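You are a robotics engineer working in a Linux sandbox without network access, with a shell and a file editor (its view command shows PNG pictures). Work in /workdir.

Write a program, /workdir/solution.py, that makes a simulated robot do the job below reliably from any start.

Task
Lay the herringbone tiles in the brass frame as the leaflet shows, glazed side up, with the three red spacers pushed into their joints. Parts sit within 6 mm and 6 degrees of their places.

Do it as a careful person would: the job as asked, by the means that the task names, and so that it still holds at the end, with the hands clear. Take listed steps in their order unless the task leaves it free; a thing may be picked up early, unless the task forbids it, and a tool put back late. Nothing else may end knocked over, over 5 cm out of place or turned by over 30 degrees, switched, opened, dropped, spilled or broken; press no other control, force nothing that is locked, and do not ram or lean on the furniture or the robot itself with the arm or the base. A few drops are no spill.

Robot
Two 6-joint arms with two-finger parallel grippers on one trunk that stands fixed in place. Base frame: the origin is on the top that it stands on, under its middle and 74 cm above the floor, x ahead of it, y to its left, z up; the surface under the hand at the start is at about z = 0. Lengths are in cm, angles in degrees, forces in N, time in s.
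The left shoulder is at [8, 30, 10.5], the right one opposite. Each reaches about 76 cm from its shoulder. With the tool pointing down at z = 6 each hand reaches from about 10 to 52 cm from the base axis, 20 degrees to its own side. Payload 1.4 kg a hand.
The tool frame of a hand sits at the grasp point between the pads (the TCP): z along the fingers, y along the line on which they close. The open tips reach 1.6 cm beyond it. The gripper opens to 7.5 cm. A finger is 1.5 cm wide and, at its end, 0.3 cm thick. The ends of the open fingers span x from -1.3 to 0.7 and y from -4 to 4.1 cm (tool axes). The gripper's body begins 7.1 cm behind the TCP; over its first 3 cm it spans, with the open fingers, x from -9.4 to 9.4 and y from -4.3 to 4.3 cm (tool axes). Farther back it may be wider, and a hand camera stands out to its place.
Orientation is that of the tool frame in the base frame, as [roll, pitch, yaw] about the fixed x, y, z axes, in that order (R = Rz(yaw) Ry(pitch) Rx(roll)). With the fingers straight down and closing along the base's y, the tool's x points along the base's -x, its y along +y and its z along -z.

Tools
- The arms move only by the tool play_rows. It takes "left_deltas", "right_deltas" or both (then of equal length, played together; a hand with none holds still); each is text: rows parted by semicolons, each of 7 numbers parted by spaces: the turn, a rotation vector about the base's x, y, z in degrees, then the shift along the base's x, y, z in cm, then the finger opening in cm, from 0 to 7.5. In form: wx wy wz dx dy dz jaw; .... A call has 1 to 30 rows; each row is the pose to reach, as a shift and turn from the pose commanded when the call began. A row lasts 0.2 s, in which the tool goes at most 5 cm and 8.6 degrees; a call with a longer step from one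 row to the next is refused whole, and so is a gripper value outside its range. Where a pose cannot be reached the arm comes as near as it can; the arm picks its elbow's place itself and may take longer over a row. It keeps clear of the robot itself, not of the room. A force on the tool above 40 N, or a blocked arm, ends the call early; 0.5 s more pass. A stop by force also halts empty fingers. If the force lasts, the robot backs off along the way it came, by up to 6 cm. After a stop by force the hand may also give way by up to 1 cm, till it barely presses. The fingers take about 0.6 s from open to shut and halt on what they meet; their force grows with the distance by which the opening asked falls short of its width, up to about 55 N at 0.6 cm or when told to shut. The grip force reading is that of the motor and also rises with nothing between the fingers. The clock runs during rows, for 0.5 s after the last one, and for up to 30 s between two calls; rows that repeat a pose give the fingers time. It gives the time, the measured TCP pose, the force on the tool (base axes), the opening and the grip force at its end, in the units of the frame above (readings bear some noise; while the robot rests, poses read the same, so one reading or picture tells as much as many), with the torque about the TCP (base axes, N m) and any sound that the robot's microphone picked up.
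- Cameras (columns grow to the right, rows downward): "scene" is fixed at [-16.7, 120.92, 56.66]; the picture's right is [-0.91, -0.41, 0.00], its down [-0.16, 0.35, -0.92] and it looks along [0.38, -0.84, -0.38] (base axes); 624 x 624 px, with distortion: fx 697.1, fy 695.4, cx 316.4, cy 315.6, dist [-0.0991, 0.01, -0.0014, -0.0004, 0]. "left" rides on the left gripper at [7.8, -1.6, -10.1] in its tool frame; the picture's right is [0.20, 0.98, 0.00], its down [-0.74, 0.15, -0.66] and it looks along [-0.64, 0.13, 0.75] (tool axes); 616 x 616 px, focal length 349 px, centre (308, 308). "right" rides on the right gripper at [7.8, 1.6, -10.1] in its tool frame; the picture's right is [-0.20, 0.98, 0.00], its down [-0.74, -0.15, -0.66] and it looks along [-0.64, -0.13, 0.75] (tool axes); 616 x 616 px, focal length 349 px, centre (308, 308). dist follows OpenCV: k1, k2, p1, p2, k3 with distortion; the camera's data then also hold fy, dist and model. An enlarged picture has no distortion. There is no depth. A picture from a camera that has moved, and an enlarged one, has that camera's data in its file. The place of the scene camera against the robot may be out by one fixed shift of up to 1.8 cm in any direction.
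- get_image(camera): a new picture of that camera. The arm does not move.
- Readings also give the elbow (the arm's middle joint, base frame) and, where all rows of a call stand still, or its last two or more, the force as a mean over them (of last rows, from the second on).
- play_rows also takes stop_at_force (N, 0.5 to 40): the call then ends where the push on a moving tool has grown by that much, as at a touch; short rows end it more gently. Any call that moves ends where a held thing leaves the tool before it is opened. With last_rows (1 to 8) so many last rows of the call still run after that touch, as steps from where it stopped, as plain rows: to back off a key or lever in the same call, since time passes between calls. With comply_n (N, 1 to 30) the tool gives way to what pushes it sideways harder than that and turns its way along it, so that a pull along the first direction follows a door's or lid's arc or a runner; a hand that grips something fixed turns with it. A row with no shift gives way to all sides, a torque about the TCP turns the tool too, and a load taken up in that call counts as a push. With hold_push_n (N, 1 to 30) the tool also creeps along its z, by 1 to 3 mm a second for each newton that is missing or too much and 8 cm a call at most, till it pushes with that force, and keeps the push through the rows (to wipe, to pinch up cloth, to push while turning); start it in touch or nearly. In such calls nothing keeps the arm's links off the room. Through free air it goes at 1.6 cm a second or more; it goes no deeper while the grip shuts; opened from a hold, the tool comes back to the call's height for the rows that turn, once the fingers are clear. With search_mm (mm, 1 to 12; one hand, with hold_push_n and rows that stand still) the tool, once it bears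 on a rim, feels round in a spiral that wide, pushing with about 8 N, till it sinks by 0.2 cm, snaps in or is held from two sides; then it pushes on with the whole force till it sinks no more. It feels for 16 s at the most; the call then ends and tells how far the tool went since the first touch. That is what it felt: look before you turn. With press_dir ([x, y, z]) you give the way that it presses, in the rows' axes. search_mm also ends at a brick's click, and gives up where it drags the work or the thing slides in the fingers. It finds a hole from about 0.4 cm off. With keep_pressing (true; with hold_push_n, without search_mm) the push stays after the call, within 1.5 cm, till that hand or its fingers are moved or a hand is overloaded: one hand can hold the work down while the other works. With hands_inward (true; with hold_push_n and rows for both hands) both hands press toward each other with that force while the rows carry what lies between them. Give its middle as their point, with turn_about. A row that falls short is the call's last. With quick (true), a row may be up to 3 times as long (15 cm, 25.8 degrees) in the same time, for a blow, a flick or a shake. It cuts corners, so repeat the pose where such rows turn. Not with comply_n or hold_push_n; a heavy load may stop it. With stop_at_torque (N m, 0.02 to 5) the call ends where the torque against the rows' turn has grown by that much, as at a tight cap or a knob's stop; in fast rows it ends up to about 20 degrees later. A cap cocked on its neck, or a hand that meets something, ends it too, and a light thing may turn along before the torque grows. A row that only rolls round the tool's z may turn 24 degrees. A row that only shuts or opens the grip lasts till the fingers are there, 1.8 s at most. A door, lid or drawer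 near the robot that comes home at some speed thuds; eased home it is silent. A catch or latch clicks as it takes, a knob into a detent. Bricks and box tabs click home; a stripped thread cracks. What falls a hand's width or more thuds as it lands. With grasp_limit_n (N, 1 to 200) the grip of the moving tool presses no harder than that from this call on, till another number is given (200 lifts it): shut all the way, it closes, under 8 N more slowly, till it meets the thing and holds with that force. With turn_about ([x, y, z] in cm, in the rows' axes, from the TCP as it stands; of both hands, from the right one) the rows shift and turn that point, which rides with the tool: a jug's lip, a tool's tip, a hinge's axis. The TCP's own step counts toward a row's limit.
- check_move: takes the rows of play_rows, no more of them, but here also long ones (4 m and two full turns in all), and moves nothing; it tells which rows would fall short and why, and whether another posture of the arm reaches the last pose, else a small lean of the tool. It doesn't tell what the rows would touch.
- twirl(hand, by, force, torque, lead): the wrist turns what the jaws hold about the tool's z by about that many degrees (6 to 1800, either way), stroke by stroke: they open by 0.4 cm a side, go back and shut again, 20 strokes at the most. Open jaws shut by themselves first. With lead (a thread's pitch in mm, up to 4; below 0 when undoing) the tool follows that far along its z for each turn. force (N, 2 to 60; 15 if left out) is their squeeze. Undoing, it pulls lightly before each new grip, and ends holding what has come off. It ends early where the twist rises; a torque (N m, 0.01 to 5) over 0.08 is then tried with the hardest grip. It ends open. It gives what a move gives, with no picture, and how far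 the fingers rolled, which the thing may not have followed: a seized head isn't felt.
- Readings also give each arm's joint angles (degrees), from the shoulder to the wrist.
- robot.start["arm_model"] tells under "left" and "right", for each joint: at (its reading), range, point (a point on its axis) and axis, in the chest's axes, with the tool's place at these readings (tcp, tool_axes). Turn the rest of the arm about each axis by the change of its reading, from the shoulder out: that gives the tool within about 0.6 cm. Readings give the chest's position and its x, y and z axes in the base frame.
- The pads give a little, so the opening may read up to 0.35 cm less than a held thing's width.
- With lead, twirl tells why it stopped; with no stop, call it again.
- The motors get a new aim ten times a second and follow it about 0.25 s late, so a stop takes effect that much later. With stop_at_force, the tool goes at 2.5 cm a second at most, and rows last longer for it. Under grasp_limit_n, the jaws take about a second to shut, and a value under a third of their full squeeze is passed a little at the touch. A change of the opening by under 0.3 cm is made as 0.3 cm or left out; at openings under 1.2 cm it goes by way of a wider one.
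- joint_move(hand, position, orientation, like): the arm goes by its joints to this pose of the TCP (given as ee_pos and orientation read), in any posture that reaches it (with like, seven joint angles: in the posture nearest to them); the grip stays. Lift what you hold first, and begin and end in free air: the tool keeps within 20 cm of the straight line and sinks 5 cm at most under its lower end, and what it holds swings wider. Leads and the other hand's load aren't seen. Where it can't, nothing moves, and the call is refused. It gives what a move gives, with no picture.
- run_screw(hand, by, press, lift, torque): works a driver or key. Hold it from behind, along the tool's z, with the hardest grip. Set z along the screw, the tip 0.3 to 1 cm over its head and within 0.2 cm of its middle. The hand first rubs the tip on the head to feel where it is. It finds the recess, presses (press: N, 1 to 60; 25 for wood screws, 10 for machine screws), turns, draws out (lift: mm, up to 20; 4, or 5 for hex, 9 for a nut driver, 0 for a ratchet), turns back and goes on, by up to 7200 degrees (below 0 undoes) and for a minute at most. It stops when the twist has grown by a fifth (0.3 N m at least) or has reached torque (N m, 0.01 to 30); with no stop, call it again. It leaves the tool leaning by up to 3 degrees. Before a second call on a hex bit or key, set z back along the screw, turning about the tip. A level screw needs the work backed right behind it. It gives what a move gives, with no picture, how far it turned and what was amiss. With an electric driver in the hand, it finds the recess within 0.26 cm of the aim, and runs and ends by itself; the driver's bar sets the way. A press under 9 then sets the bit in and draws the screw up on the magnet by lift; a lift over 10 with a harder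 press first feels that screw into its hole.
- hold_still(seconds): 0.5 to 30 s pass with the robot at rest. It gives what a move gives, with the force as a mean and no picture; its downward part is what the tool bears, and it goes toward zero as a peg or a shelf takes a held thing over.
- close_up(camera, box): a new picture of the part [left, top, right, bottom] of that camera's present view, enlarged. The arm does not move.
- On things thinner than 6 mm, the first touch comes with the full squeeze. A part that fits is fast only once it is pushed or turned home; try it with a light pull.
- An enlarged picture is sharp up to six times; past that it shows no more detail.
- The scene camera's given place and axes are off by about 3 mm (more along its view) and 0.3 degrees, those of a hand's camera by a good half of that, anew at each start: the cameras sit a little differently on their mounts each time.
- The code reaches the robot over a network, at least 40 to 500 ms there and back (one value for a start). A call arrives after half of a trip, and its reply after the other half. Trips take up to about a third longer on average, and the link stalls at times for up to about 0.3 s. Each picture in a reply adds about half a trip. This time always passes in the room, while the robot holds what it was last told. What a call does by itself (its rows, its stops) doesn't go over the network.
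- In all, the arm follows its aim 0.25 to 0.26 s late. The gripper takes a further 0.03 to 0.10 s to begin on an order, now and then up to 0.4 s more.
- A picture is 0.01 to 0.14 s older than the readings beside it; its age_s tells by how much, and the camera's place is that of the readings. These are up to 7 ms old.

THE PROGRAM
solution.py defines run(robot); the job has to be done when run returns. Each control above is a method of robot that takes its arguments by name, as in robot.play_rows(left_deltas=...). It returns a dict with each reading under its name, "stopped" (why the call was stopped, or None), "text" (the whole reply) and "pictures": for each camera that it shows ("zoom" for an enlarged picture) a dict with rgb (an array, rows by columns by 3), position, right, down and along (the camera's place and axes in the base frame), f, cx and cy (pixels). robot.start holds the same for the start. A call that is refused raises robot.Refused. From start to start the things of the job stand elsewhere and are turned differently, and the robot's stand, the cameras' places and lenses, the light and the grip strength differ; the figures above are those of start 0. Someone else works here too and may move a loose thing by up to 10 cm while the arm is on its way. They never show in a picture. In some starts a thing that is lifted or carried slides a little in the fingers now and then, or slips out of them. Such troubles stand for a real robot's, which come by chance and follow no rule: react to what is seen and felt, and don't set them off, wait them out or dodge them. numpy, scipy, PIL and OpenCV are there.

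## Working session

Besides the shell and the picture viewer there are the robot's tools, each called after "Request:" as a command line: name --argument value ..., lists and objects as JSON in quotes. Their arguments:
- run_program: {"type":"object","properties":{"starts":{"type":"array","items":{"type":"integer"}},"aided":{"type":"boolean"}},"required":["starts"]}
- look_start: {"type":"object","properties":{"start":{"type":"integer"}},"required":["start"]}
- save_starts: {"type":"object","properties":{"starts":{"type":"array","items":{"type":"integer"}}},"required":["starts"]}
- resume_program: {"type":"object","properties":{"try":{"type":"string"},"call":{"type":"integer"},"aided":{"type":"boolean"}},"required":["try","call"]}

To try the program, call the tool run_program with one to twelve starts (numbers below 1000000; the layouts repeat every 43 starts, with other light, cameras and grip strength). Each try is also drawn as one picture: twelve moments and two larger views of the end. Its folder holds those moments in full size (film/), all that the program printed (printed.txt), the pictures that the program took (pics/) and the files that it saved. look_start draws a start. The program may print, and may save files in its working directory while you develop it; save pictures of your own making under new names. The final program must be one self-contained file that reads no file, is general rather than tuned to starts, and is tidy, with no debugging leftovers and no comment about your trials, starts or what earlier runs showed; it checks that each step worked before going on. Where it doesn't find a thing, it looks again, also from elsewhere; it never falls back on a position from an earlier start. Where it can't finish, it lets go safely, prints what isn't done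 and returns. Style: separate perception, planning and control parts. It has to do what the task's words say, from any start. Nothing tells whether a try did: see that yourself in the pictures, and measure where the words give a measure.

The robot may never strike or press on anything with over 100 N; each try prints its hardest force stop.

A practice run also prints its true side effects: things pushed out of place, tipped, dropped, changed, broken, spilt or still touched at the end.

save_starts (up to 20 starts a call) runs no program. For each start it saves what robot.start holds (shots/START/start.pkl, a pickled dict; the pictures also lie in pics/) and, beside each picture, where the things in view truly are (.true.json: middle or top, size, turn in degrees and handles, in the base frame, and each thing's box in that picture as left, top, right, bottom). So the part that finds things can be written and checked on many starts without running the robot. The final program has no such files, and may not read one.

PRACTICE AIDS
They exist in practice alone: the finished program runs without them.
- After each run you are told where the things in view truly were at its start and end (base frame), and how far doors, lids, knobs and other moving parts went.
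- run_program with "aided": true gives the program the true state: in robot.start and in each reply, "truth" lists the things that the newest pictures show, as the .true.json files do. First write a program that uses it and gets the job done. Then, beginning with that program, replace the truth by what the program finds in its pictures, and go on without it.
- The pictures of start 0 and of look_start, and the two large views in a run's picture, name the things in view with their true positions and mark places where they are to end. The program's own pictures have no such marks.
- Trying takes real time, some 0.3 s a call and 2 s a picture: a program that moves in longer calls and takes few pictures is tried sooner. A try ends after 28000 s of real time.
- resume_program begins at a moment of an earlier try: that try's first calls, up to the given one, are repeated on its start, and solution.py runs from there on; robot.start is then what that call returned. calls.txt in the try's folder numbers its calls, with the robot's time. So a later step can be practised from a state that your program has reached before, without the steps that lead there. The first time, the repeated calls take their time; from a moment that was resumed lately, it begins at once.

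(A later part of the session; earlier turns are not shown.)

```bash
cd /workdir; cat src/p8_control.py src/p9_hands.py
```

```text
# ======================================================================================
# Control
# ======================================================================================

class Setback(Exception):
    """A step that didn't work out; the job looks again and plans anew."""


def call(robot, control, **arguments):
    try:
        return getattr(robot, control)(**arguments)
    except robot.Refused as refusal:
        raise Setback(f"{control} was refused ({refusal})") from refusal


class Arm:
    """One arm. Poses given to it are true ones; it steers by the difference from its readings.

    The soft joints trail the command. That lag is made up for only as far as friction explains
    it, so that an arm that has met something doesn't wind up against it.
    """
    ROW_SHIFT, ROW_TURN, MOST_ROWS = 3.6, 7.0, 24
    FRICTION_SHIFT, FRICTION_TURN = 0.6, 1.0

    def __init__(self, robot, side, world):
        self.robot, self.side, self.world = robot, side, world
        self.optics = Optics(side)
        self.jaw, self.held, self.hold, self.parked = WIDE_OPEN, None, None, False
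        self.residual, self.way_back = np.zeros(6), None
        self.read(robot.start)
        self.command = self.reading

    def read(self, reply):
        turn = Rotation.from_euler("xyz", reply[f"{self.side}_orientation"], degrees=True).as_matrix()
        self.reading = Pose(reply[f"{self.side}_ee_pos"], turn)
        self.q = joint_angles(self.side, self.reading)
        self.gap = reply[f"{self.side}_finger_gap"]
        self.force = np.array(reply[f"{self.side}_wrist_force"])

    @property
    def calibration(self):
        return self.world.belief.calibration[self.side]

    @property
    def tool(self):
        """The true pose of the tool, as the readings and the last picture tell it."""
        return self.calibration.true_pose(self.q).nudged(self.residual)

    def seen_at(self, tool):
        self.residual = self.calibration.true_pose(self.q).step_to(tool)

    @property
    def lag(self):
        return self.reading.step_to(self.command)

    @property
    def softness(self):
        """How much more the hand gives to a push from below here than at a middling reach."""
        return max(norm((self.reading.p - shoulder(self.side))[:2]) / 34, 1) ** 2

    @property
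    def friction_lag(self):
        lag = self.lag.reshape(2, 3)
        most = np.array([self.FRICTION_SHIFT, self.FRICTION_TURN])
        return (unit(lag) * np.minimum(norm(lag), most)[:, None]).ravel()

    def play(self, commands, jaw=None, **options):
        """Plays a row for each commanded pose; it is a setback if the robot stops early."""
        self.jaw, self.parked = self.jaw if jaw is None else jaw, False
        steps = [self.command.step_to(command) for command in commands]
        rows = "; ".join(" ".join(f"{value:.3f}" for value in (*step[3:], *step[:3], self.jaw)) for step in steps)
        reply = call(self.robot, "play_rows", **{f"{self.side}_deltas": rows}, **options)
        self.read(reply)
        stopped = reply["stopped"] or next((key for key in reply if "out of reach" in key), None)
        self.command = self.reading if stopped else commands[-1]
        if stopped:
            raise Setback(f"the {self.side} arm stopped ({stopped})")

    def follow(self, way, jaw=None, pace=1.0):
        """Goes along joint readings through free air, setting off and arriving gently."""
        way = np.vstack([joint_angles(self.side, self.command), way])
        poses = tool_pose(self.side, way)
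        lengths = [max(norm(step[:3]) / self.ROW_SHIFT, norm(step[3:]) / self.ROW_TURN, 1e-6)
                   for step in (poses[k].step_to(poses[k + 1]) for k in range(len(way) - 1))]
        marks = np.r_[0, np.cumsum(lengths)] / pace
        speeds = np.ones(int(np.ceil(marks[-1] + 1.0)))
        speeds[[0, -1]] = 0.5
        times = np.cumsum(speeds) / speeds.sum() * marks[-1]
        postures = np.stack([np.interp(times, marks, joint) for joint in way.T], 1)
        for part in np.array_split(postures, -(-len(postures) // self.MOST_ROWS)):
            self.play(list(tool_pose(self.side, part)), jaw)
            if norm(self.lag[:3]) > 2.5:
                raise Setback(f"the {self.side} arm is held up on its way")
        self.command = self.reading.nudged(self.friction_lag)

    def reading_for(self, target):
        return tool_pose(self.side, self.calibration.angles_for(target.nudged(-self.residual)))

    def ramp(self, step, count, jaw=None):
        """Moves the command by a step in some rows, and waits a row for the tool."""
        shares = np.r_[np.linspace(0, 1, min(int(count) + 1, self.MOST_ROWS) + 1)[1:], 1]
        self.play([self.command.nudged(share * step) for share in shares], jaw)

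    def glide(self, target, jaw=None, pace=1.0):
        """Goes straight to a pose."""
        step = self.command.step_to(self.reading_for(target).nudged(self.friction_lag))
        self.ramp(step, max(norm(step[:3]) / 1.5, norm(step[3:]) / 5) / pace, jaw)

    def error(self, target):
        """How far the fingertips are from where a pose has them, and the turn that is missing."""
        step = self.tool.step_to(target)
        return target.apply(UP * TIP) - self.tool.apply(UP * TIP), step[3:]

    def settle(self, target, tolerance=0.05, tries=4):
        """Works against the joints' friction till the tool is at a pose."""
        for _ in range(tries):
            shift, turn = self.error(target)
            if norm(shift) < tolerance and norm(turn) < 8 * tolerance:
                break
            self.glide(target)

    def set_jaw(self, jaw, **options):
        self.play([self.command], jaw, **options)

    def push(self, shift, turn=(0.0, 0.0, 0.0)):
        """Moves the command slowly by a step, whatever the tool does."""
        self.ramp(np.r_[shift, turn], max(norm(shift) / 0.6, norm(turn) / 3))

    def ease_off(self):
        """Takes back the part of the command that only presses on something."""
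        if norm(self.lag[:3]) > 0.45:
            self.push(*(-self.lag * (1 - 0.2 / norm(self.lag[:3]))).reshape(2, 3))


class Rig:
    """The robot as a whole: moves that keep clear of things, and pictures that go into the map."""
    PARK = (60, 11, 15, 25, 10)
    TRAVEL_OPENING = 2.0

    def __init__(self, robot, world):
        self.robot, self.world = robot, world
        self.arms = {side: Arm(robot, side, world) for side in SIGN}
        self.aim = None

    @property
    def angles(self):
        return {side: arm.q for side, arm in self.arms.items()}

    def room(self, side, without=()):
        return Room(side, self.world, self.angles, without)

    def rooms(self, without=()):
        return {side: self.room(side, without) for side in SIGN}

    def travel(self, arm, target, jaw=None):
        """Takes an arm to a pose in free air, with the other one out of the way."""
        self.aim = (arm.side, target)
        for other in self.arms.values():
            if other is not arm:
                self.park(other)
        self.move(arm, target, jaw)

    def hover(self, arm, pose, opening):
        """Takes an arm over a pose, with the fingers wide open for a good view if there is room."""
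        spare = self.room(arm.side).clearance(pose.shifted(UP * np.array([[HOVER], [HOVER - 1.5]])), WIDE_OPEN)
        self.travel(arm, pose.raised(HOVER), WIDE_OPEN if spare.min() > 0.8 else opening)

    def way_to(self, arm, target):
        load = np.vstack([box.corners for box in arm.held.boxes()]) if arm.held else None
        return self.room(arm.side).route(arm.q, target, round(arm.gap, 1) if arm.held else self.TRAVEL_OPENING, load)

    def move(self, arm, target, jaw=None):
        """Goes to a pose with the fingers close together; where there is no way, it backs out."""
        way, back, arm.way_back = self.way_to(arm, target), arm.way_back, None
        if arm.jaw > self.TRAVEL_OPENING:
            arm.set_jaw(self.TRAVEL_OPENING)
        if way is None:
            if back is not None and not arm.held:
                arm.follow(back)
            raise Setback(f"no clear way for the {arm.side} arm")
        arm.way_back = np.vstack([way[::-1], arm.q])
        if np.abs(way[-1] - arm.q).max() > 12:
            arm.residual = np.zeros(6)
        arm.follow(way, pace=0.75 if arm.held else 1.0)
        if jaw is not None:
            arm.set_jaw(jaw)

    def park(self, arm):
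        if not arm.parked:
            self.move(arm, arm.calibration.true_pose(joint_angles(arm.side, polar_pose(arm.side, *self.PARK))))
            arm.parked = True

    def picture(self, arm):
        data = call(self.robot, "get_image", camera=arm.side)["pictures"][arm.side]
        return Picture(data, arm.optics, self.angles, arm.gap)

    def enlarged(self, arm, camera, point, half):
        """An enlarged picture of the surroundings, half cm each way, of a point."""
        centre, depth = camera.project(point)
        size = 2 * camera.centre.mean()
        reach = np.clip(half * camera.f / depth, size / 12, size / 3)
        centre = np.clip(centre, reach, size - reach)
        box = [int(value) for value in (*(centre - reach), *(centre + reach))]
        data = call(self.robot, "close_up", camera=arm.side, box=box)["pictures"]["zoom"]
        return Picture(data, arm.optics, self.angles, arm.gap)

    def look(self, arm, picture=None):
        """Takes a picture into the map; gives its view and the things seen in it."""
        view, seen = self.world.digest(picture or self.picture(arm), arm.held)
        arm.seen_at(view.tool)
        return view, seen

# ======================================================================================
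# Control: taking, setting down and pushing things
# ======================================================================================

class Hands:
    """The handling steps; each checks its outcome and raises a Setback if it has failed."""
    # In a slide the command lies this far under the fingertips, and moves this far between looks.
    SLIDE_PRESS, SLIDE_STEP = 0.85, 2.0
    FULL_GRIP, LIGHT_GRIP = 200, 8
    # A tile drops between fingers that are barely open, which keeps it from drifting sideways.
    GUIDING = TILE_WIDTH + 0.18
    # Where to feel for the joint, about the spot at which the pictures have it.
    PECKS = [(0, 0), (0.14, 0.14), (-0.14, -0.14), (0.14, -0.14), (-0.14, 0.14),
             (0.28, 0), (-0.28, 0), (0, 0.28), (0, -0.28)]

    def __init__(self, rig):
        self.rig, self.world = rig, rig.world

    def inspect(self, arm, thing):
        """Measures a resting thing from where the arm is; tells whether it showed well enough."""
        view, seen = self.rig.look(arm)
        if isinstance(thing, Tile) or thing not in seen:
            return thing in seen
        enlarged = self.rig.enlarged(arm, view.camera, thing.middle, 2.9)
        return self.world.measure_spacer(thing, view_of(enlarged, view.tool))

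    def withdraw(self, arm, height=HOVER):
        """Goes straight up, or as far as the joints allow."""
        room = self.rig.room(arm.side)
        rise = next((rise for rise in (height, height * 0.7) if room.margin(arm.tool.raised(rise)) > 1), height * 0.4)
        arm.glide(arm.tool.raised(rise))

    def pick(self, arm, thing, hold):
        """Takes a thing from the hover above it."""
        tile, rough = isinstance(thing, Tile), hold.opening == ROUGH_OPENING
        above = 1.3 if tile else 2.6 if rough else 1.9
        arm.glide(drawn_back(thing.pose @ hold.grasp, above + 0.1), hold.opening)
        if tile and hold.opening < TILE_OPENINGS[0]:
            self.rig.look(arm)
        grasp = thing.pose @ hold.grasp
        arm.settle(drawn_back(grasp, above), 0.1, tries=2)
        arm.glide(grasp, pace=0.5)
        note("pick: first", arm.error(grasp), arm.force)  #DEV
        if arm.error(grasp)[0][2] > -0.8:
            arm.settle(grasp, 0.08)
        note("pick: down", arm.error(grasp), arm.force)  #DEV
        shift = arm.error(grasp)[0]
        if norm(shift[:2]) > 0.3 or shift[2] < -0.25:
            self.world.disturb(thing)
            raise Setback(f"the fingers met something on their way down to the {thing}")
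        arm.set_jaw(0.0, grasp_limit_n=self.LIGHT_GRIP if rough else self.FULL_GRIP)
        note("pick: shut", arm.error(grasp), arm.gap)  #DEV
        if not self.fits(arm.gap, thing, hold):
            arm.set_jaw(hold.opening)
            self.world.disturb(thing)
            raise Setback(f"the fingers didn't close on the {thing}")
        self.world.take_off(thing)
        thing.pose = arm.tool.inverse @ thing.pose
        arm.held, arm.hold = thing, hold
        arm.glide(arm.tool.raised(0.8), pace=0.4)
        self.check_grip(arm)
        self.withdraw(arm, HOVER - 0.8)
        self.check_grip(arm)

    @staticmethod
    def fits(gap, thing, hold):
        """Whether the opening of the shut fingers is that of a good grip on a thing."""
        if hold.opening == ROUGH_OPENING:
            return 0.9 < gap < 3.4
        width = TILE_WIDTH if isinstance(thing, Tile) else 2 * Spacer.KNOB
        return width - 0.42 < gap < width + 0.15

    def check_grip(self, arm):
        if not self.fits(arm.gap, arm.held, arm.hold):
            raise Setback(f"the {arm.held} has slipped in the fingers")

    def look_holding(self, arm):
        """Measures the held thing and the surroundings; tells whether the thing showed."""
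        self.check_grip(arm)
        picture, thing = self.rig.picture(arm), arm.held
        if isinstance(thing, Tile):
            measured = measure_held_tile(picture, thing)
        else:
            measured = measure_held_spacer(self.rig.enlarged(arm, picture.camera(Pose()), thing.middle, 2.6), thing)
        self.rig.look(arm, picture)
        note("held", measured, thing.pose.p, rotation_vector(thing.pose.R @ DOWN), "residual", arm.residual)  #DEV
        return measured

    def let_go(self, arm, *openings):
        arm.ease_off()
        thing = arm.held
        arm.held, thing.pose = None, arm.tool @ thing.pose
        self.world.put_on(thing)
        for opening in openings:
            arm.set_jaw(opening)
        arm.glide(arm.tool.raised(1.0), pace=0.5)
        self.withdraw(arm, HOVER - 1.0)

    def abandon(self, arm):
        """Opens the fingers after the held thing has got away from them."""
        self.world.lose(arm.held, arm.tool.p)
        arm.held = None
        arm.set_jaw(TILE_RELEASE)

    def carry(self, arm, target):
        self.rig.travel(arm, (target @ arm.held.pose.inverse).raised(HOVER))
        self.check_grip(arm)

    def set_aside(self, arm, target):
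        """Sets the held thing down on the table."""
        thing, tile = arm.held, isinstance(arm.held, Tile)
        self.carry(arm, target)
        self.look_holding(arm)
        room = self.rig.room(arm.side)
        if not tile:
            target = set_down(thing, target.p * [1, 1, 0], arm.tool.R @ thing.pose.R)
        tool = target @ thing.pose.inverse
        opening = TILE_OPENINGS[1] if tile else max(arm.hold.opening, SPACER_OPENINGS[0])
        spare = room.clearance(Pose.stack([tool]), opening)[0]
        if footprint_room(room, thing, target) < 0.6 or room.margin(tool) < 1 or spare < -0.6:
            raise Setback(f"there is no room for the {thing} at the chosen place")
        tool = tool.raised(max(-spare - 0.1, 0))
        arm.glide(tool.raised(0.8))
        arm.glide(tool, pace=0.4)
        self.check_grip(arm)
        self.let_go(arm, opening)

    def lower_and_leave(self, arm):
        """Sets the held thing down on whatever lies under it."""
        points = (arm.tool @ arm.held.pose).apply(arm.held.hull)
        arm.glide(arm.tool.raised(0.1 - (points[:, 2] - self.world.ground(points)).min()), pace=0.5)
        self.let_go(arm, arm.gap + 1.0)

    def slide(self, arm, tile, touch, goal, fine):
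        """Slides a tile under the fingertips, from the hover above it; goal gives its aim.

        The soft arm winds up by about a centimetre before the tile follows, so a fine slide goes
        by sight. A coarse one also goes on where the view is too flat to make the tile out.
        """
        def missing():
            return tile.aligned(goal()).step_to(goal()) * [1, 1, 0, 0, 0, 1]

        def followed():
            return tile in self.rig.look(arm)[1] or (not fine and tile in self.world.things)

        tolerance = 0.07 if fine else 0.8
        arm.glide((tile.pose @ touch).raised(0.9), SLIDE_OPENING)
        if not followed():
            raise Setback(f"the {tile} doesn't show under the fingers")
        arm.settle((tile.pose @ touch).raised(0.5), 0.15, tries=2)
        arm.glide(tile.pose @ touch, pace=0.5)
        press = self.SLIDE_PRESS * arm.softness
        for _ in range(3):
            if arm.lag[2] > 0.2 - press:
                arm.push(UP * max(-press - arm.lag[2], -0.7 * press))
        note("slide: down", arm.error(tile.pose @ touch), arm.lag[:3], arm.force)  #DEV
        slack, first_touch = unit(missing()[:3]) * 0.4, (tile.pose.inverse @ arm.tool).p
        for _ in range(12):
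            step, grip = missing(), arm.tool.inverse @ tile.pose
            note("slide", step, arm.lag[:3], arm.force, tile.pose.p, grip.inverse.p - touch.p)  #DEV
            arrived = norm(step[:2]) < tolerance and abs(step[5]) < 13 * tolerance
            if arrived or norm(arm.lag[:2]) > 1.6 + press or norm(grip.inverse.p - first_touch) > 1.3:
                break
            press = self.SLIDE_PRESS * arm.softness
            move = arm.tool.step_to(tile.pose.nudged(step * min(self.SLIDE_STEP / norm(step[:2]), 1)) @ grip.inverse)
            arm.push(move[:3] + slack + UP * np.clip(-press - arm.lag[2], -0.4, 0.3), move[3:])
            slack = 0
            tile.pose = tile.pose.nudged(tile.pose.step_to(arm.tool @ grip) * [1, 1, 0, 0, 0, 1])
            self.world.disturb(tile)
            if not followed():
                break
        arm.push(-arm.lag[:3] * [0.8, 0.8, 0], -0.8 * arm.lag[3:])
        arm.ease_off()
        self.withdraw(arm)
        self.world.disturb(tile)

    def lay(self, arm, target, goal):
        """Lowers the held tile into its place; goal gives that place as the map has it."""
        tile = arm.held
        self.carry(arm, target)

        def aim():
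            """The tool's pose for letting go, and the height of the tile's face at that."""
            if not self.look_holding(arm):
                raise Setback(f"the {tile} doesn't show between the fingers")
            room = self.rig.room(arm.side)
            release = release_pose(room, tile, tile.pose.inverse, goal(), most_drop=1.6)
            if release is None or room.margin(release @ tile.pose.inverse) < 1:
                raise Setback(f"the {tile} can't be laid as it is held")
            return release @ tile.pose.inverse, release.p[2]

        def align(level, tolerance):
            """Brings the tile over its place at a level; tells whether it got down that far."""
            for _ in range(4):
                tool, release = aim()
                pose = tool.raised(max(level - release, 0))
                shift, turn = arm.error(pose)
                note("lay: align", round(level, 2), shift, turn, arm.lag[:3])  #DEV
                if shift[2] < -0.3 and arm.lag[2] < -0.55:
                    return False
                if norm(shift[:2]) < tolerance and abs(turn[2]) < 8 * tolerance and abs(shift[2]) < 0.15:
                    break
                arm.settle(pose, tolerance / 2, tries=3)
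            return True

        over, inside = LAID_TOP + TILE_THICK + 0.35, LAID_TOP + 0.25
        for _ in range(2):
            tool, release = aim()
            arm.glide(tool.raised(max(over - release, 0)))
            align(over, 0.09)
            arm.glide(arm.tool.raised(max(inside, release) - (arm.tool @ tile.pose).p[2]), pace=0.3)
            if align(inside, 0.08):
                break
            self.withdraw(arm, 2.5)
        else:
            raise Setback(f"the {tile} doesn't go down into its place")
        if release < inside:
            arm.glide(arm.tool.raised(release - inside), pace=0.3)
        self.let_go(arm, self.GUIDING, TILE_RELEASE)

    def insert(self, arm, target, goal):
        """Feels the held spacer's blades into their joint and pushes them home."""
        spacer, above = arm.held, Spacer.BLADE + 0.25
        self.carry(arm, target)

        def aim(offset=(0, 0)):
            if not (self.look_holding(arm) and spacer.turn_known):
                raise Setback("the spacer doesn't show between the fingers")
            tool = goal() @ Pose([*offset, 0]) @ spacer.pose.inverse
            room = self.rig.room(arm.side)
            if room.margin(tool) < 1 or room.clearance(Pose.stack([tool]), SPACER_RELEASE)[0] < -0.2:
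                raise Setback("the spacer can't be put in as it is held")
            return tool

        tool = aim()
        arm.glide(tool.raised(above + 0.8))
        for offset in self.PECKS:
            arm.glide(tool.raised(above), pace=0.5)
            for _ in range(4):
                tool = aim(offset)
                shift, turn = arm.error(tool.raised(above))
                note("insert: above", offset, shift, turn)  #DEV
                arm.settle(tool.raised(above), 0.04)
                if norm(shift[:2]) < 0.1 and norm(turn) < 1.5:
                    break
            for height in (0.6, 0.25, -0.3):
                arm.glide(tool.raised(height), pace=0.3)
                note("insert: down", height, arm.error(tool), arm.force, arm.lag[:3])  #DEV
            if arm.error(tool)[0][2] > -0.5:
                break
            arm.ease_off()
        else:
            raise Setback("the spacer doesn't find its joint")
        self.press_home(arm, tool)
        if self.look_holding(arm) and (arm.tool @ spacer.pose).p[2] > LAID_TOP + 0.3:
            raise Setback("the spacer doesn't go all the way into its joint")
        self.let_go(arm, SPACER_RELEASE)

    @staticmethod
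    def press_home(arm, tool):
        """Presses down firmly, and harder while the tool stays above a pose."""
        for _ in range(9):
            arm.push(-UP * 0.5)
            note("insert: press", arm.error(tool), arm.force, arm.lag[:3])  #DEV
            seated = arm.error(tool)[0][2] > -0.12
            if -arm.lag[2] > (1.7 if seated else 4.0) or arm.force[2] > 26:
                break
        arm.ease_off()
```

```bash
cd /workdir; cat src/pa_job.py; sed -n 115,135p src/p7_transfers.py
```

```text
# ======================================================================================
# The job
# ======================================================================================

# Azimuth, radius, height, yaw, lean and finger opening of the survey's viewpoints.
SURVEY = [(0, 29, 16, 0, 0, WIDE_OPEN), (-20, 24, 22, -30, 20, 0.3), (-40, 24, 22, -30, 20, 0.3),
          (-80, 14, 19, 30, 20, 0.3), (-100, 10, 16, -30, 20, 0.3), (-30, 12, 13, 0, 0, 0.3),
          (0, 14, 19, 30, 20, WIDE_OPEN), (20, 24, 22, 0, 20, WIDE_OPEN), (40, 18, 22, 0, 20, WIDE_OPEN),
          (*Rig.PARK, 0.3)]


class Scout:
    """Looking: the first survey, a closer look at a thing, and the search for missing ones."""

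    def __init__(self, rig, hands):
        self.rig, self.hands, self.world = rig, hands, rig.world
        self.surveys = 0

    def survey(self):
        """Maps the table from a round of viewpoints; a later round looks from a little aside."""
        def visit(arm, stop):
            with suppress(Setback):
                arm.follow(sweep(arm.side, arm.q, joint_angles(arm.side, polar_pose(arm.side, *stop[:5]))), stop[5])

        aside = np.array([8, 0, 1, 12, 0, 0]) * (0, 1, -1)[self.surveys % 3]
        stops = [SURVEY[0]] + [stop + aside for stop in SURVEY[1:-1]] + [SURVEY[-1]]
        if not self.surveys:
            for stop in (stops[0], stops[-1]):
                visit(self.rig.arms["right"], stop)
        self.surveys += 1
        pictures = []
        for arm in self.rig.arms.values():
            for stop in stops:
                visit(arm, stop)
                pictures.append(self.rig.picture(arm))
            arm.optics.calibrate(pictures[-len(stops):])
            arm.parked = True
        if not self.world.survey(pictures):
            raise Setback("the brass frame doesn't show")

    def go_to_view(self, points, eyes):
        """Takes an arm to where it sees some points, away from the camera places in eyes."""
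        favourite = next((side for side, arm in self.rig.arms.items() if not arm.parked), None)
        for side, pose in itertools.islice(viewpoints(self.rig.rooms(), points, eyes, favourite), 4):
            arm = self.rig.arms[side]
            if self.rig.way_to(arm, pose) is not None:
                eyes.append((pose @ arm.optics.mount).p)
                self.rig.travel(arm, pose, WIDE_OPEN)
                return arm
        return None

    def look_at(self, thing):
        """Measures a thing from up to a few viewpoints; it leaves the map if that fails."""
        eyes = []
        while len(eyes) < 3 and thing in self.world.things:
            points = (thing.pose.apply(thing.face(0)) if isinstance(thing, Tile)
                      else thing.middle + grid(*[[-1.3, 1.3]] * 3))
            arm = self.go_to_view(points, eyes)
            if arm is None:
                break
            if self.hands.inspect(arm, thing):
                return
        if thing in self.world.things:
            self.world.lose(thing, thing.middle)
            self.world.decoys += [thing.middle] * isinstance(thing, Spacer)
        raise Setback(f"the {thing} doesn't show where it was")

    def check(self, arm, thing):
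        """Measures a thing, if possible from where an arm is."""
        if not self.hands.inspect(arm, thing):
            self.look_at(thing)

    def search(self, reach=np.inf):
        """Looks at one more part of the table, near the last loss; tells whether one was left."""
        world = self.world
        for box in world.fixtures + ROBOT_BOXES:
            world.unseen &= box.distance(TABLE_CELLS) > 1.5
        start = world.frame.pose.p if world.lost_at is None else world.lost_at
        left = np.flatnonzero(world.unseen & (norm((TABLE_CELLS - start)[:, :2]) < reach))
        if not len(left):
            return False
        cells = TABLE_CELLS[left]
        around = norm(cells[:, None] - cells) < 7
        chosen = around[np.argmin(norm(cells - start) - 0.7 * around.sum(1))]
        world.unseen[left[chosen]] = False
        if arm := self.go_to_view(cells[chosen], []):
            self.rig.look(arm)
        note("search", cells[chosen].mean(0), arm and arm.side, world.unseen.sum())  #DEV
        return True

    def review(self, things):
        """Measures the parts of the panel anew."""
        eyes, unseen = [], list(things)
        while len(eyes) < 2 and (arm := self.go_to_view(np.array([thing.middle for thing in things]), eyes)):
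            seen = self.rig.look(arm)[1]
            unseen = [thing for thing in unseen if thing not in seen
                      or (isinstance(thing, Spacer) and not self.hands.inspect(arm, thing))]
            if not unseen:
                break
        for thing in unseen:
            self.look_at(thing)


class Job:
    """Decides from the map what is to be done next, till the panel is complete."""
    MOST_STEPS, MOST_SETBACKS, MOST_IDLE_MOVES, MOST_SURVEYS, MOST_SEARCHES, MOST_NUDGES = 300, 45, 36, 3, 3, 5

    def __init__(self, robot):
        self.world = World()
        self.rig = Rig(robot, self.world)
        self.hands = Hands(self.rig)
        self.scout = Scout(self.rig, self.hands)
        self.panel = Panel(self.world)
        self.nudges = Counter()
        self.searches, self.reviewed, self.trouble = 1, False, None
        self.fewest_empty, self.idle_moves = np.inf, 0

    def run(self):
        setbacks = 0
        for _ in range(self.MOST_STEPS):
            self.rig.aim = None
            try:
                if not self.step():
                    break
            except Setback as setback:
                note("SETBACK", setback)  #DEV
                self.trouble, self.reviewed, setbacks = setback, False, setbacks + 1
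                self.world.failures += [self.rig.aim] if self.rig.aim else []
                self.recover()
                if setbacks > self.MOST_SETBACKS:
                    break
        self.stand_clear()
        print(self.report())

    def step(self):
        """Does the next thing that the panel needs; tells whether there was anything to do."""
        world, panel = self.world, self.panel
        if not world.surveyed:
            if self.scout.surveys >= self.MOST_SURVEYS:
                return False
            self.scout.survey()
            return True
        panel.take_stock()
        places, reviewed, self.reviewed = panel.empty(SLOTS + JUNCTIONS), self.reviewed, False
        if len(places) < self.fewest_empty:
            self.fewest_empty, self.idle_moves = len(places), 0
        if self.idle_moves > self.MOST_IDLE_MOVES:
            self.trouble = "the parts are being moved about without progress"
            return False
        if holding := [arm for arm in self.rig.arms.values() if arm.held]:
            self.put_away(holding[0])
        elif too_few(world.things) and world.lost_at is not None and self.scout.search(reach=15):
            pass
        elif nudge := self.next_nudge(places):
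            self.nudge(*nudge)
        elif places:
            return self.fill(places[0])
        elif not reviewed:
            self.scout.review([thing for thing in world.things if thing not in self.loose()])
            self.reviewed = True
        else:
            return False
        return True

    def recover(self):
        """Gets the hands off the table after a setback, and notes what has left their grip."""
        for arm in [arm for arm in self.rig.arms.values() if not arm.parked]:
            with suppress(Setback):
                arm.ease_off()
            with suppress(Setback):
                if arm.held:
                    arm.set_jaw(0.0)
                if arm.held and not self.hands.fits(arm.gap, arm.held, arm.hold):
                    self.hands.abandon(arm)
            with suppress(Setback):
                if arm.tool.p[2] < 7:
                    self.hands.withdraw(arm)

    def stand_clear(self):
        """Empties the hands and takes them away from the work."""
        for arm in self.rig.arms.values():
            with suppress(Setback):
                if arm.held:
                    self.put_away(arm)
            with suppress(Setback):
                if arm.held:
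                    self.hands.lower_and_leave(arm)
        for arm in self.rig.arms.values():
            with suppress(Setback):
                self.rig.park(arm)

    def report(self):
        if not self.world.surveyed:
            return "Not done: the brass frame wasn't found, so nothing is laid."
        self.panel.take_stock()
        gaps = [f"the {place.colour if isinstance(place, Slot) else 'spacer'}{' tile' * isinstance(place, Slot)}"
                f" at row {place.row}, column {place.column}" for place in self.panel.empty(SLOTS + JUNCTIONS)]
        if not gaps:
            return "Done: the ten tiles are laid and the three spacers are in their joints."
        return f"Not done: {'; '.join(gaps)}. Last trouble: {self.trouble}."

    def next_nudge(self, places):
        """A tile that lies crooked, has just missed its place or is in the next part's way; and its place."""
        panel = self.panel
        wanted = [(tile, tile.slot) for tile in self.world.tiles
                  if tile.slot and panel.empty(SLOTS) and panel.crooked(tile)]
        for place in places[:1]:
            wanted += [(tile, place) for tile in self.world.tiles if not tile.slot and panel.near(tile, place, 2.0, 15)]
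            wanted += [(tile, tile.slot) for tile in panel.hindrances(place)]
        return next(((tile, slot) for tile, slot in wanted if self.nudges[slot] < self.MOST_NUDGES), None)

    def nudge(self, tile, slot):
        self.nudges[slot] += 1
        goal = self.panel.goal_like(slot, tile.pose)
        target = tile.pose.nudged(tile.pose.step_to(goal) * [1, 1, 0, 0, 0, 1])
        slide = plan_slide(self.rig.rooms([tile]), tile, [target], [0.0])
        note("NUDGE", tile, self.panel.offset(tile, slot), tile.pose.step_to(goal), slide and slide.cost)  #DEV
        if slide:
            self.slide(tile, slide, lambda: self.panel.goal(slot), fine=True)
            self.world.failures += [self.rig.aim] * (self.nudges[slot] > 1)
        note("nudged", self.panel.offset(tile, slot))  #DEV

    def slide(self, tile, slide, goal, fine):
        arm, before = self.rig.arms[slide.side], tile.pose
        self.idle_moves += 1
        self.rig.hover(arm, tile.pose @ slide.touch, SLIDE_OPENING)
        if not self.hands.inspect(arm, tile):
            self.scout.look_at(tile)
            self.rig.hover(arm, tile.pose @ slide.touch, SLIDE_OPENING)
        if norm(tile.pose.p - before.p) < 1.0:
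            self.hands.slide(arm, tile, slide.touch, goal, fine)
            self.scout.check(arm, tile)

    def loose(self):
        return [thing for thing in self.world.things if not (thing.slot if isinstance(thing, Tile) else thing.junction)]

    def place_for(self, thing):
        """The first empty place that a thing would suit."""
        places = [slot for slot in SLOTS if thing.like(slot)] if isinstance(thing, Tile) else JUNCTIONS
        return (self.panel.empty(places) or places)[0]

    def fill(self, place):
        """Makes one move towards filling a place, clearing the frame of stray things first."""
        suited = [thing for thing in self.loose() if self.place_for(thing) == place]
        strays = [thing for thing in self.loose() if self.panel.over_frame(thing)]
        moves = ([(stray, stray in suited and len(strays) == 1)
                  for stray in sorted(strays, key=lambda thing: -thing.middle[2])]
                 or [(thing, True) for thing in sorted(suited, key=self.effort)])
        if not moves and not self.scout.search():
            self.trouble = f"not found: {', '.join(too_few(self.world.things))}"
            self.world.unseen[:], self.world.decoys = True, []
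            self.searches += 1
        elif moves and not any(self.advance(*move) for move in moves):
            self.nudges.clear()
            self.panel.put_off[place] += 1
            self.scout.look_at(moves[0][0])
            raise Setback(f"there is no way to take the {moves[0][0]}")
        return self.searches <= self.MOST_SEARCHES

    def effort(self, thing):
        """How hard it looks to bring a thing to its place."""
        doubt = 9 / thing.sightings + 10 * len(self.resting_on(thing))
        if isinstance(thing, Spacer) and not thing.measured:
            return doubt + 8 + norm(thing.middle - self.world.frame.pose.p) / 10
        plan = self.plan(thing, True)
        return doubt + (plan.cost if plan else 40)

    def resting_on(self, thing):
        """The loose things that lie on a tile or lean on it."""
        if isinstance(thing, Spacer):
            return []
        column = Box(thing.pose @ Pose([0, 0, 0.5]), thing.half + [0, 0, 1.05])
        gaps = {other: column.distance(other.pose.apply(other.hull)).min() for other in self.loose() if other is not thing}
        return [other for other, gap in gaps.items()
                if (gap < 0.15 and other.pose.p[2] > thing.pose.p[2] + 0.25 if isinstance(other, Tile)
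                    else gap < (0.15 if other.measured else 0.6))]

    def plan(self, thing, final):
        goals = self.panel.goals(self.place_for(thing))
        return plan_transfer(self.world, self.rig.rooms([thing]), thing, self.rig.angles, goals, final)

    def advance(self, thing, final, helped=()):
        """Makes one move of a thing, or of another one that hinders it; tells whether there was one."""
        def make_way(others):
            return any(self.advance(other, False, (*helped, thing)) for other in others if other not in helped)

        if isinstance(thing, Spacer) and not thing.measured:
            self.scout.look_at(thing)
            return True
        if (burdens := self.resting_on(thing)) and (make_way(burdens) or self.fetch(thing)):
            return True
        if plan := self.plan(thing, final):
            self.transfer(thing, plan, final)
            return True
        distances = {other: norm(other.middle - thing.middle) for other in self.loose() if other not in [thing, *burdens]}
        near = [other for other in sorted(distances, key=distances.get) if distances[other] < 14 and len(helped) < 2]
        return self.fetch(thing) or make_way(near)

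    def fetch(self, thing):
        """Slides a tile to where it is easier to take; tells whether there was a way to."""
        if slide := isinstance(thing, Tile) and plan_fetch(self.rig.rooms([thing]), thing):
            note("FETCH", thing, thing.pose.p, slide.target.p, slide.cost)  #DEV
            self.slide(thing, slide, lambda: Pose(slide.target.p, thing.pose.R), fine=False)
        return bool(slide)

    def transfer(self, thing, plan, final):
        """Takes a thing up, after a last look from above it, and carries out the plan for it."""
        for _ in range(4):
            arm, burdens = self.rig.arms[plan.hold.side], self.resting_on(thing)
            self.rig.hover(arm, thing.pose @ plan.hold.grasp, plan.hold.opening)
            self.scout.check(arm, thing)
            if len(self.resting_on(thing)) > len(burdens) or not (plan := self.plan(thing, final)):
                return
            note("plan", thing, thing.pose.p, round(thing.pose.tilt), plan.hold.side, plan.hold[2:], plan.final, plan.target.p, round(plan.cost, 1))  #DEV
            shift, turn = arm.error((thing.pose @ plan.hold.grasp).raised(HOVER))
            if plan.hold.side == arm.side and norm(shift) < 2.5 and norm(turn) < 16:
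                break
        else:
            raise Setback(f"the {thing} couldn't be approached")
        place = self.place_for(thing)
        self.idle_moves += 1
        if self.idle_moves > 5 and not plan.final:
            self.world.failures.append(self.rig.aim)
        self.hands.pick(arm, thing, plan.hold)
        if plan.final:
            fit = self.hands.lay if isinstance(thing, Tile) else self.hands.insert
            fit(arm, plan.target, lambda: self.panel.goal_like(place, plan.target))
            del self.nudges[place]
        else:
            self.hands.set_aside(arm, plan.target)
        self.scout.check(arm, thing)
        note("PLACED" if plan.final else "STAGED", thing, self.panel.offset(thing, place) if plan.final else (thing.pose.p, thing.pose.tilt))  #DEV

    def put_away(self, arm):
        """Sets down a thing that is still in the hand after a setback."""
        thing = arm.held
        self.hands.look_holding(arm)
        holds = [arm.hold._replace(grasp=thing.pose.inverse) if arm.hold.opening == ROUGH_OPENING
                 else present_hold(arm.side, thing, arm.hold.opening)]
        plan = staged_transfer(self.world, self.rig.rooms(), thing, holds, self.panel.goals(self.place_for(thing)))
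        if plan:
            self.hands.set_aside(arm, plan.target)
        else:
            self.hands.lower_and_leave(arm)
        self.scout.check(arm, thing)
        note("PUT AWAY", thing, thing.pose.p, thing.pose.tilt)  #DEV


def run(robot):
    Job(robot).run()
    for side, room in rooms.items():
        own = [hold for hold in holds if hold.side == side and -32 < hold.lean < 26 and hold.opening != ROUGH_OPENING]
        for goal in goals if own else []:
            strains = strain(room, goal @ Pose.stack([hold.grasp for hold in own]))
            options += [(hold.cost + extra, hold, goal) for hold, extra in zip(own, strains) if np.isfinite(extra)]
    for cost, hold, goal in sorted(options, key=lambda option: option[0])[:60]:
        if target := release_pose(rooms[hold.side], thing, hold.grasp, goal):
            return Transfer(hold, target, True, cost)
    return None


def free_spots(world, thing):
    """Places on the bare table, and how much room there is around each."""
    spots = grid(np.arange(6, 52, 2.0), np.arange(-60, 61, 2.0), [0.5])
    room = np.min([box.distance(spots) for box in world.obstacles([thing]) + ROBOT_BOXES], 0)
    inside = np.array([cv2.pointPolygonTest(world.table, (x, y), True) for x, y, _ in spots])
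    room = np.minimum(room, inside + 3)
    return spots[room > 2.8] * [1, 1, 0], room[room > 2.8]


def footprint_room(room, thing, pose):
```

```bash
cd /workdir; cat src/p5_world.py
```

```text
# ======================================================================================
# Perception: the map of the table
# ======================================================================================

View = namedtuple("View", "picture tool camera")
ARROW_CORNERS = np.vstack([grid([10.6], [-2.9, 2.9], [BOARD_TOP]), grid([13.0], [-1.0, 1.0], [BOARD_TOP])])
TABLE_CELLS = grid(np.arange(-9, 67, 3.0), np.arange(-75, 76, 3.0), [1.0])
TABLE_CELLS = TABLE_CELLS[norm(np.abs(TABLE_CELLS[:, :2]) - shoulder("left")[:2]) < 64]


class World:
    """Everything that the pictures have shown so far."""
    SAME_TILE = 22.0

    def __init__(self):
        self.belief = Belief()
        self.frame = None
        self.fixtures, self.spacers, self.decoys = [], [], []
        self.table = None
        self.surveyed = False
        self.unseen = np.ones(len(TABLE_CELLS), bool)
        self.lost_at = None
        self.failures = []

    @property
    def tiles(self):
        return [body for body in self.belief.bodies if isinstance(body, Tile)]

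    @property
    def things(self):
        return self.tiles + self.spacers

    def obstacles(self, without=()):
        things = [thing for thing in self.belief.bodies + self.spacers if thing not in without]
        return self.fixtures + [box for thing in things for box in thing.boxes()]

    @property
    def floor(self):
        """The low fixed things on which a part may lie."""
        boxes = self.fixtures + (self.frame.boxes() if self.frame else [])
        return [box for box in boxes if box.corners[:, 2].max() < 4]

    @property
    def board(self):
        return self.frame.boxes()[-1:] if self.frame else []

    def ground(self, point):
        """The height of whatever a spacer would stand on at a place."""
        return heights(self.floor + [box for tile in self.tiles for box in tile.boxes()], point)

    def take_off(self, thing):
        if thing in self.spacers:
            self.spacers.remove(thing)
        elif thing in self.tiles:
            self.belief.remove(thing)

    def lose(self, thing, point):
        """Notes that a thing is no longer where it was, but likely near a point."""
        self.take_off(thing)
        self.lost_at = point
        self.unseen |= norm(TABLE_CELLS[:, :2] - point[:2]) < 15

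    def put_on(self, thing):
        """Enters a thing that has been let go at its pose."""
        if isinstance(thing, Spacer):
            self.spacers.append(thing)
            return
        thing.pose = flat_pose(*thing.pose.p[:2], TILE_THICK + heights(self.board, thing.pose.p), thing.pose.yaw)
        thing.settled = False
        for neighbour in self.tiles:
            self.belief.loosen(neighbour, spread(0.05, 0.5, 0, 0) * (norm(neighbour.pose.p - thing.pose.p) < 11))
        self.belief.add(thing, spread(0.5, 5.0))

    def disturb(self, thing):
        """Notes that a thing has been touched."""
        if thing in self.spacers:
            thing.measured = False
        elif thing in self.tiles:
            self.take_off(thing)
            self.put_on(thing)

    def survey(self, pictures):
        """Builds the map from pictures of the whole table; tells whether the frame is in it."""
        self.belief, self.frame, self.fixtures, self.spacers = Belief(), None, [], []
        for picture in pictures:
            self.digest(picture)
        if not self.find_large_things([self.predict(picture) for picture in pictures]):
            return False
        self.belief = Belief(self.belief.calibration)
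        self.belief.add(self.frame, spread(2.0, 3.0))
        for picture in pictures + pictures:
            self.digest(picture)
        self.find_large_things([self.predict(picture) for picture in pictures])
        corners = np.vstack([box.corners for box in self.obstacles(self.spacers)] + [np.zeros((1, 3))])
        self.table = cv2.convexHull(corners[:, :2].astype(np.float32))
        for tile in self.tiles:
            self.belief.loosen(tile, spread(0.1, 1.0, 0, 0))
        self.surveyed = True
        return True

    def find_large_things(self, views):
        if self.frame is None:
            pose, score = find_large_thing(views, FRAME_LOOK, [])
            if score < 0.35:
                return False
            turns = [pose @ Pose(R=about_z(yaw)) for yaw in (0.0, 90.0, -90.0, 180.0)]
            self.frame = Frame(max(turns, key=lambda turned: sum(red_at(view, turned.apply(ARROW)) for view in views)))
        known = self.frame.boxes(margin=0.3) + [box for tile in self.tiles if tile.sightings > 1 for box in tile.boxes()]
        self.fixtures = []
        for look, boxes, least in ((LEAFLET_LOOK, LEAFLET_BOXES, 0.4), (CARTON_LOOK, CARTON_BOXES, 0.4),
                                   (RACK_LOOK, RACK_BOXES, 0.18)):
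            pose, score = find_large_thing(views, look, known + self.fixtures,
                                           self.frame.pose.p if look is RACK_LOOK else None)
            if score > least:
                self.fixtures += [Box(pose @ box.pose, box.half) for box in boxes]
        return True

    def predict(self, picture):
        return view_of(picture, self.belief.calibration[picture.side].true_pose(picture.q))

    def digest(self, picture, held=None):
        """Brings the map up to date with a picture; gives its view and the things seen in it."""
        guess = self.predict(picture)
        carried = held.boxes(guess.tool @ held.pose, 0.15) if held else []
        blockers = self.fixtures + carried
        bodies = self.belief.bodies
        near = [body for body, doubt in zip(bodies, self.belief.doubts(picture.side, picture.q, bodies))
                if (doubt < 1.3 or body is self.frame) and in_sight(guess, body)]
        steps, fitted, pinned, result = self.fit(guess, [body for body in near if body.settled], {}, blockers)
        view = view_of(picture, guess.tool.nudged(steps.get(None, np.zeros(6))))
        fresh = [tile for tile in near if not tile.settled and self.bring_to_rest(view, tile, fitted, blockers)]
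        astray = [tile for tile in near if tile not in fitted + fresh + [self.frame] and not stays(view, tile, blockers)]
        wanted = too_few([tile for tile in self.tiles if tile not in astray] + [held])
        new = self.discover(view, fitted + fresh, steps, blockers, wanted)
        if fresh + new:
            steps, fitted, pinned, result = self.fit(guess, fitted + fresh + new, steps, blockers)
        view = view_of(picture, guess.tool.nudged(steps.get(None, np.zeros(6))))
        before = self.frame.pose if self.frame else None
        if result:
            self.belief.absorb(*result)
        for tile in new:
            if tile not in fitted:
                self.belief.remove(tile)
        twins = self.merge_twins(fitted, [tile for tile in new if tile in fitted])
        fitted, seen = ([twins.get(body, body) for body in group] for group in (fitted, pinned))
        for body in seen:
            body.sightings, body.misses, body.settled = body.sightings + 1, 0, True
        self.forget_missing(view, [body for body in near if body not in fitted], fitted, blockers)
        if self.frame:
            self.note_coverage(view, blockers)
            self.drift(self.frame.pose @ before.inverse)
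            seen += self.note_spacers(view, held.boxes(view.tool @ held.pose, 0.4) if held else [])
        return view, seen

    def note_coverage(self, view, blockers):
        around = TABLE_CELLS[:, None] + grid([-3.5, 0, 3.5], [-3.5, 0, 3.5], [0])
        pixels, depth = view.camera.project(around)
        shown = (sample(view.picture.clear.astype(np.uint8), pixels, 0) * (depth > 2)).all(1)
        for box in blockers:
            shown &= ~box.hides(view.camera.pose.p, TABLE_CELLS + UP)
        self.unseen &= ~(shown & plain_view(view.camera, TABLE_CELLS))

    def drift(self, move):
        """Keeps the things outside the filter in their places relative to the frame."""
        for thing in self.fixtures + self.spacers:
            thing.pose = move @ thing.pose

    def fit(self, view, bodies, steps, blockers):
        """Fits bodies to a picture.

        Gives their steps, those that it agrees with, those that it pins down and the filter's update.
        """
        picture = view.picture
        while bodies:
            link, covariance = self.belief.relate(picture.side, picture.q, bodies)
            start = np.concatenate([steps.get(part, np.zeros(6)) for part in [None] + bodies])
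            fit = fit_edges(picture, view.tool, bodies, covariance, start, REACHES, picture.clear, blockers)
            found = dict(zip([None] + bodies, fit.step.reshape(-1, 6)))
            camera = picture.camera(view.tool.nudged(found[None]))
            verdicts = {body: body.judge(support, picture, camera, body.pose.nudged(found[body]), blockers)
                        for body, support in zip(bodies, fit.support)}
            if all(verdict.agrees for verdict in verdicts.values()):
                pinned = [body for body in bodies if verdicts[body].pinned]
                return found, bodies, pinned, (link, covariance, fit.step, fit.covariance)
            bodies = [body for body in bodies if verdicts[body].agrees]
        return {}, [], [], None

    def bring_to_rest(self, view, tile, seen, blockers):
        """Sets a new or touched tile to the way that it lies in a view; tells whether there is one."""
        twins = [old for old in self.tiles if old not in seen and old.like(tile)
                 and norm((old.pose.p - tile.pose.p)[:2]) < 2]
        supports = [box for other in self.tiles if other not in twins for box in other.boxes()]
        pose = find_rest(view, tile, self.board, supports + self.floor[:-1], blockers,
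                         not any(old.slot for old in twins if old is not tile))
        if pose is not None:
            tile.pose = pose
            self.belief.loosen(tile, spread(0.2, 1.0, 0.3, 3.0) * (pose.tilt > 1))
        return pose is not None

    def discover(self, view, seen, steps, blockers, wanted):
        """Adds the tiles that seem to lie where the picture has colour that nothing explains.

        In the frame, where neighbours can look like one tile, only the wanted kinds are sought.
        """
        picture, camera, colours = view.picture, view.camera, view.picture.colours
        explained = [box for body in seen if body is not self.frame
                     for box in body.boxes(body.pose.nudged(steps.get(body, np.zeros(6))), 0.1)]
        unknown = covered(view, explained + blockers) | ~picture.clear | grow(colours["red"], 2)
        board = covered(view, self.frame.boxes(margin=0.2) if self.frame else [])
        masks = {"teal": colours["teal"], "white": np.where(board, colours["bright"], colours["white"])}

        def face_level(pixel):
            return TILE_THICK + heights(self.board, camera.on_level(pixel, LAID_TOP))

        new = []
        for colour, mask in masks.items():
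            for tile in find_tiles(camera, colour, mask, unknown, face_level):
                raised = tile.pose.p[2] > TILE_THICK + 0.1
                if not on_table(tile.pose.p) or (raised and not (self.surveyed and str(tile) in wanted)):
                    continue
                if not plain_view(camera, tile.pose.p) and any(
                        old.sightings > 1 and not old.like(tile) and overlap(old, tile) for old in self.tiles):
                    continue
                if raised or wood_around(picture, camera, tile, unknown | board) > (0.3 if self.frame else 0.75):
                    self.belief.add(tile, spread(8.0, 30.0))
                    if not self.surveyed or (self.bring_to_rest(view, tile, seen + new, blockers) and not any(
                            old.slot and not old.like(tile) and overlap(tile, old) for old in self.tiles)):
                        new.append(tile)
                    else:
                        self.belief.remove(tile)
        return new

    def merge_twins(self, seen, new):
        """Joins newly found tiles with the known ones that they are; gives the known one for each."""
        twins = {}
        while True:
            pairs = [(self.belief.surprise(old, tile), old, tile) for tile in new if tile not in twins
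                     for old in self.tiles if old.like(tile) and old not in [*seen, *twins.values()]]
            surprise, old, tile = min(pairs, key=lambda pair: pair[0], default=(np.inf, None, None))
            if surprise > self.SAME_TILE:
                return twins
            self.belief.merge(old, tile)
            twins[tile] = old

    def forget_missing(self, view, unseen, seen, blockers):
        """Drops tiles from the map whose place the pictures show to be bare, or taken by another."""
        others = blockers + [box for body in seen for box in body.boxes()]
        for tile in [body for body in unseen if body is not self.frame and plain_view(view.camera, body.pose.p)]:
            shown, share = colour_share(view.picture, view.camera, tile, tile.pose, tile.colour, others)
            if shown > 0.5 and share < 0.4:
                bare = colour_share(view.picture, view.camera, tile, tile.pose, "wood", others)[1] > 0.5
                tile.misses += 3 if bare else 1
            if tile.misses >= 3:
                self.lose(tile, tile.pose.p)
        for tile in [tile for tile in self.tiles if tile not in seen]:
            if any(overlap(tile, other) or (tile.like(other) and norm(tile.pose.p - other.pose.p) < 1.0)
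                   for other in seen if other is not self.frame):
                self.belief.remove(tile)

    def arrow(self, view):
        mask = np.zeros(view.picture.raw.shape[:2], np.uint8)
        fill_hull(mask, view.camera, self.frame.pose.apply(ARROW_CORNERS))
        return grow(mask, 2)

    def note_spacers(self, view, carried):
        """Follows the red blobs that have a spacer's size; gives the spacers that show."""
        picture, camera = view.picture, view.camera
        unknown = ~picture.clear | covered(view, carried) | self.arrow(view)
        seen = []
        for blob in blobs(picture.colours["red"] & ~unknown, 14):
            centre = blob.mean(0)
            middle = camera.on_level(centre, 1.5 + self.ground(camera.on_level(centre, 2.6)))
            distance, depth = norm(middle - camera.pose.p), camera.project(middle)[1]
            area = len(blob) * depth ** 3 / distance / camera.f ** 2
            if not (1.5 < area < 11 and on_table(middle) and camera.elevation(middle) > 13):
                continue
            if any(box.hides(camera.pose.p, middle) for box in self.fixtures) or any(
                    norm(decoy - middle) < 2.5 for decoy in self.decoys):
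                continue
            misses = {spacer: norm(np.cross(spacer.middle - camera.pose.p, camera.rays(centre)))
                      for spacer in self.spacers if spacer not in seen and norm(spacer.middle - middle) < 5}
            spacer = min(misses, key=misses.get, default=None)
            if spacer is None or misses[spacer] > 1.9:
                spacer = Spacer(Pose(middle - Spacer.MIDDLE))
                self.spacers.append(spacer)
            spacer.sighted(middle, min(area, 5.0) ** 2 / distance ** 4)
            seen.append(spacer)
        for spacer in [spacer for spacer in self.spacers if spacer not in seen]:
            if self.shows_empty(view, spacer.middle, unknown):
                self.lose(spacer, spacer.middle)
        return seen

    def shows_empty(self, view, middle, unknown):
        """Whether a place is in plain view with nothing red about it."""
        points = middle + grid(*[[-0.9, 0, 0.9]] * 3)
        pixels, depth = view.camera.project(points)
        return (depth.min() > 2 and depth.max() < 50 and view.camera.elevation(middle) > 20
                and sample((~unknown).astype(np.uint8), pixels, 0).all()
                and not any(box.hides(view.camera.pose.p, middle + UP * 0.5) for box in self.fixtures)
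                and sample(view.picture.colours["red"].astype(np.uint8), pixels, 0).mean() < 0.1)

    def measure_spacer(self, spacer, view):
        """Finds a resting spacer's full pose in an enlarged view; tells whether it is one."""
        sight = SpacerSight(view.picture, view.camera, spacer.middle, ~view.picture.clear | self.arrow(view))
        if not sight.shown:
            return False
        cost, pose = sight.refine(spacer.pose, 10) if spacer.turn_known else (np.inf, None)
        if cost > Spacer.GOOD_FIT:
            cost, pose = sight.search()
        if cost > Spacer.FAIR_FIT or not -0.8 < pose.apply(spacer.hull)[:, 2].min() < 3.2:
            return False
        spacer.pose, spacer.measured, spacer.turn_known = pose, True, len(sight.mark) > 10
        return True


def view_of(picture, tool):
    return View(picture, tool, picture.camera(tool))


def covered(view, boxes):
    """The part of a view that some boxes take up."""
    mask = np.zeros(view.picture.raw.shape[:2], np.uint8)
    for box in boxes:
        fill_hull(mask, view.camera, box.corners)
    return mask > 0


def red_at(view, point):
    pixels, depth = view.camera.project(point + grid([-0.6, 0, 0.6], [-0.6, 0, 0.6], [0]))
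    return (sample(view.picture.colours["red"].astype(np.uint8), pixels, 0) * (depth > 2)).mean()


def on_table(point):
    """Whether a place lies in the work area that the two arms share out."""
    return -12 < point[0] < 75 and abs(point[1]) < 82


def plain_view(camera, point):
    """Whether a place is seen near and steeply enough that glare doesn't change its colour."""
    return (camera.elevation(point) > 27) & (norm(point - camera.pose.p) < 50)


def stays(view, tile, blockers):
    """Whether a tile whose edges don't show may be taken to lie where it lay."""
    shown, share = colour_share(view.picture, view.camera, tile, tile.pose, tile.colour, blockers)
    return tile.settled and (shown < 0.3 or (bool(tile.slot) and share > 0.85))


def too_few(things):
    """The kinds of parts of which there are too few among some things."""
    parts = [str(Tile(slot.colour, slot.long, None)) for slot in SLOTS] + ["spacer"] * len(JUNCTIONS)
    return sorted(Counter(parts) - Counter(map(str, things)))


def overlap(tile, other):
    return (other.boxes()[0].distance(tile.pose.apply(tile.face() - UP * TILE_THICK / 2)) < -0.3).any()


def in_sight(view, body):
    pixels, depth = view.camera.project(body.pose.apply(body.edges().points[::4]))
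    inside = (depth > 2) & (pixels > 0).all(1) & (pixels < len(view.picture.raw)).all(1)
    return inside.sum() > 3 and view.camera.elevation(body.pose.p) > 14 and norm(body.pose.p - view.camera.pose.p) < 75


def wood_around(picture, camera, tile, unknown):
    """The share of bare table among what shows around a tile."""
    border = tile.edges()
    pixels = camera.project(tile.pose.apply(border.points + 1.6 * border.outward - UP * TILE_THICK))[0]
    shown = sample((~unknown).astype(np.uint8), pixels, 0) > 0
    return sample(picture.colours["wood"].astype(np.uint8), pixels[shown], 0).mean() if shown.any() else 0.0


def measure_held_tile(picture, tile):
    """Finds how a tile sits between the fingers; its pose is in the tool's axes."""
    covariance = np.diag(np.r_[[1e-3] * 6, 0.6, 0.08, 0.3, 1.5, 6.0, 1.5] ** 2)
    starts = np.vstack([[[0, 0, 0], [0.4, -0.15, -9], [-0.4, 0.15, 9]], grid([0, -1, 1], [0, 0.5], [-10, 10, -22, 22, 0])])
    best_share, best_step = 0.65, None
    for k, ((x, z, pitch), reaches) in enumerate(itertools.product(starts, ((0.19, 0.19, 0.1), (0.6, 0.3, 0.16, 0.1)))):
        fit = fit_edges(picture, Pose(), [tile], covariance, np.r_[np.zeros(6), x, 0, z, 0, pitch, 0], reaches, True)
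        moved = norm(fit.step[6:9]) > 0.2 or abs(fit.step[10]) > 3
        share = fit.support[0].share * (fit.support[0].sides.min() >= 4) - 0.055 * moved
        if share > best_share:
            best_share, best_step = share, fit.step[6:]
        if best_share > (0.88 if k < 5 else 0.74):
            break
    if best_step is not None:
        tile.pose = tile.pose.nudged(best_step)
    return best_step is not None


def measure_held_spacer(picture, spacer):
    """Finds how a spacer sits between the fingers, from an enlarged picture."""
    sight = SpacerSight(picture, picture.camera(Pose()), spacer.middle, picture.fingers)
    if not sight.shown:
        return False
    cost, pose = sight.refine(spacer.pose, 10, sure=(0.25, 10.0)) if spacer.turn_known else (np.inf, None)
    if cost > Spacer.GOOD_FIT:
        cost, pose = min((cost, pose), sight.search(), key=lambda rated: rated[0])
    if cost > Spacer.FAIR_FIT:
        return False
    spacer.pose, spacer.measured, spacer.turn_known = pose, True, len(sight.mark) > 10
    return True
```

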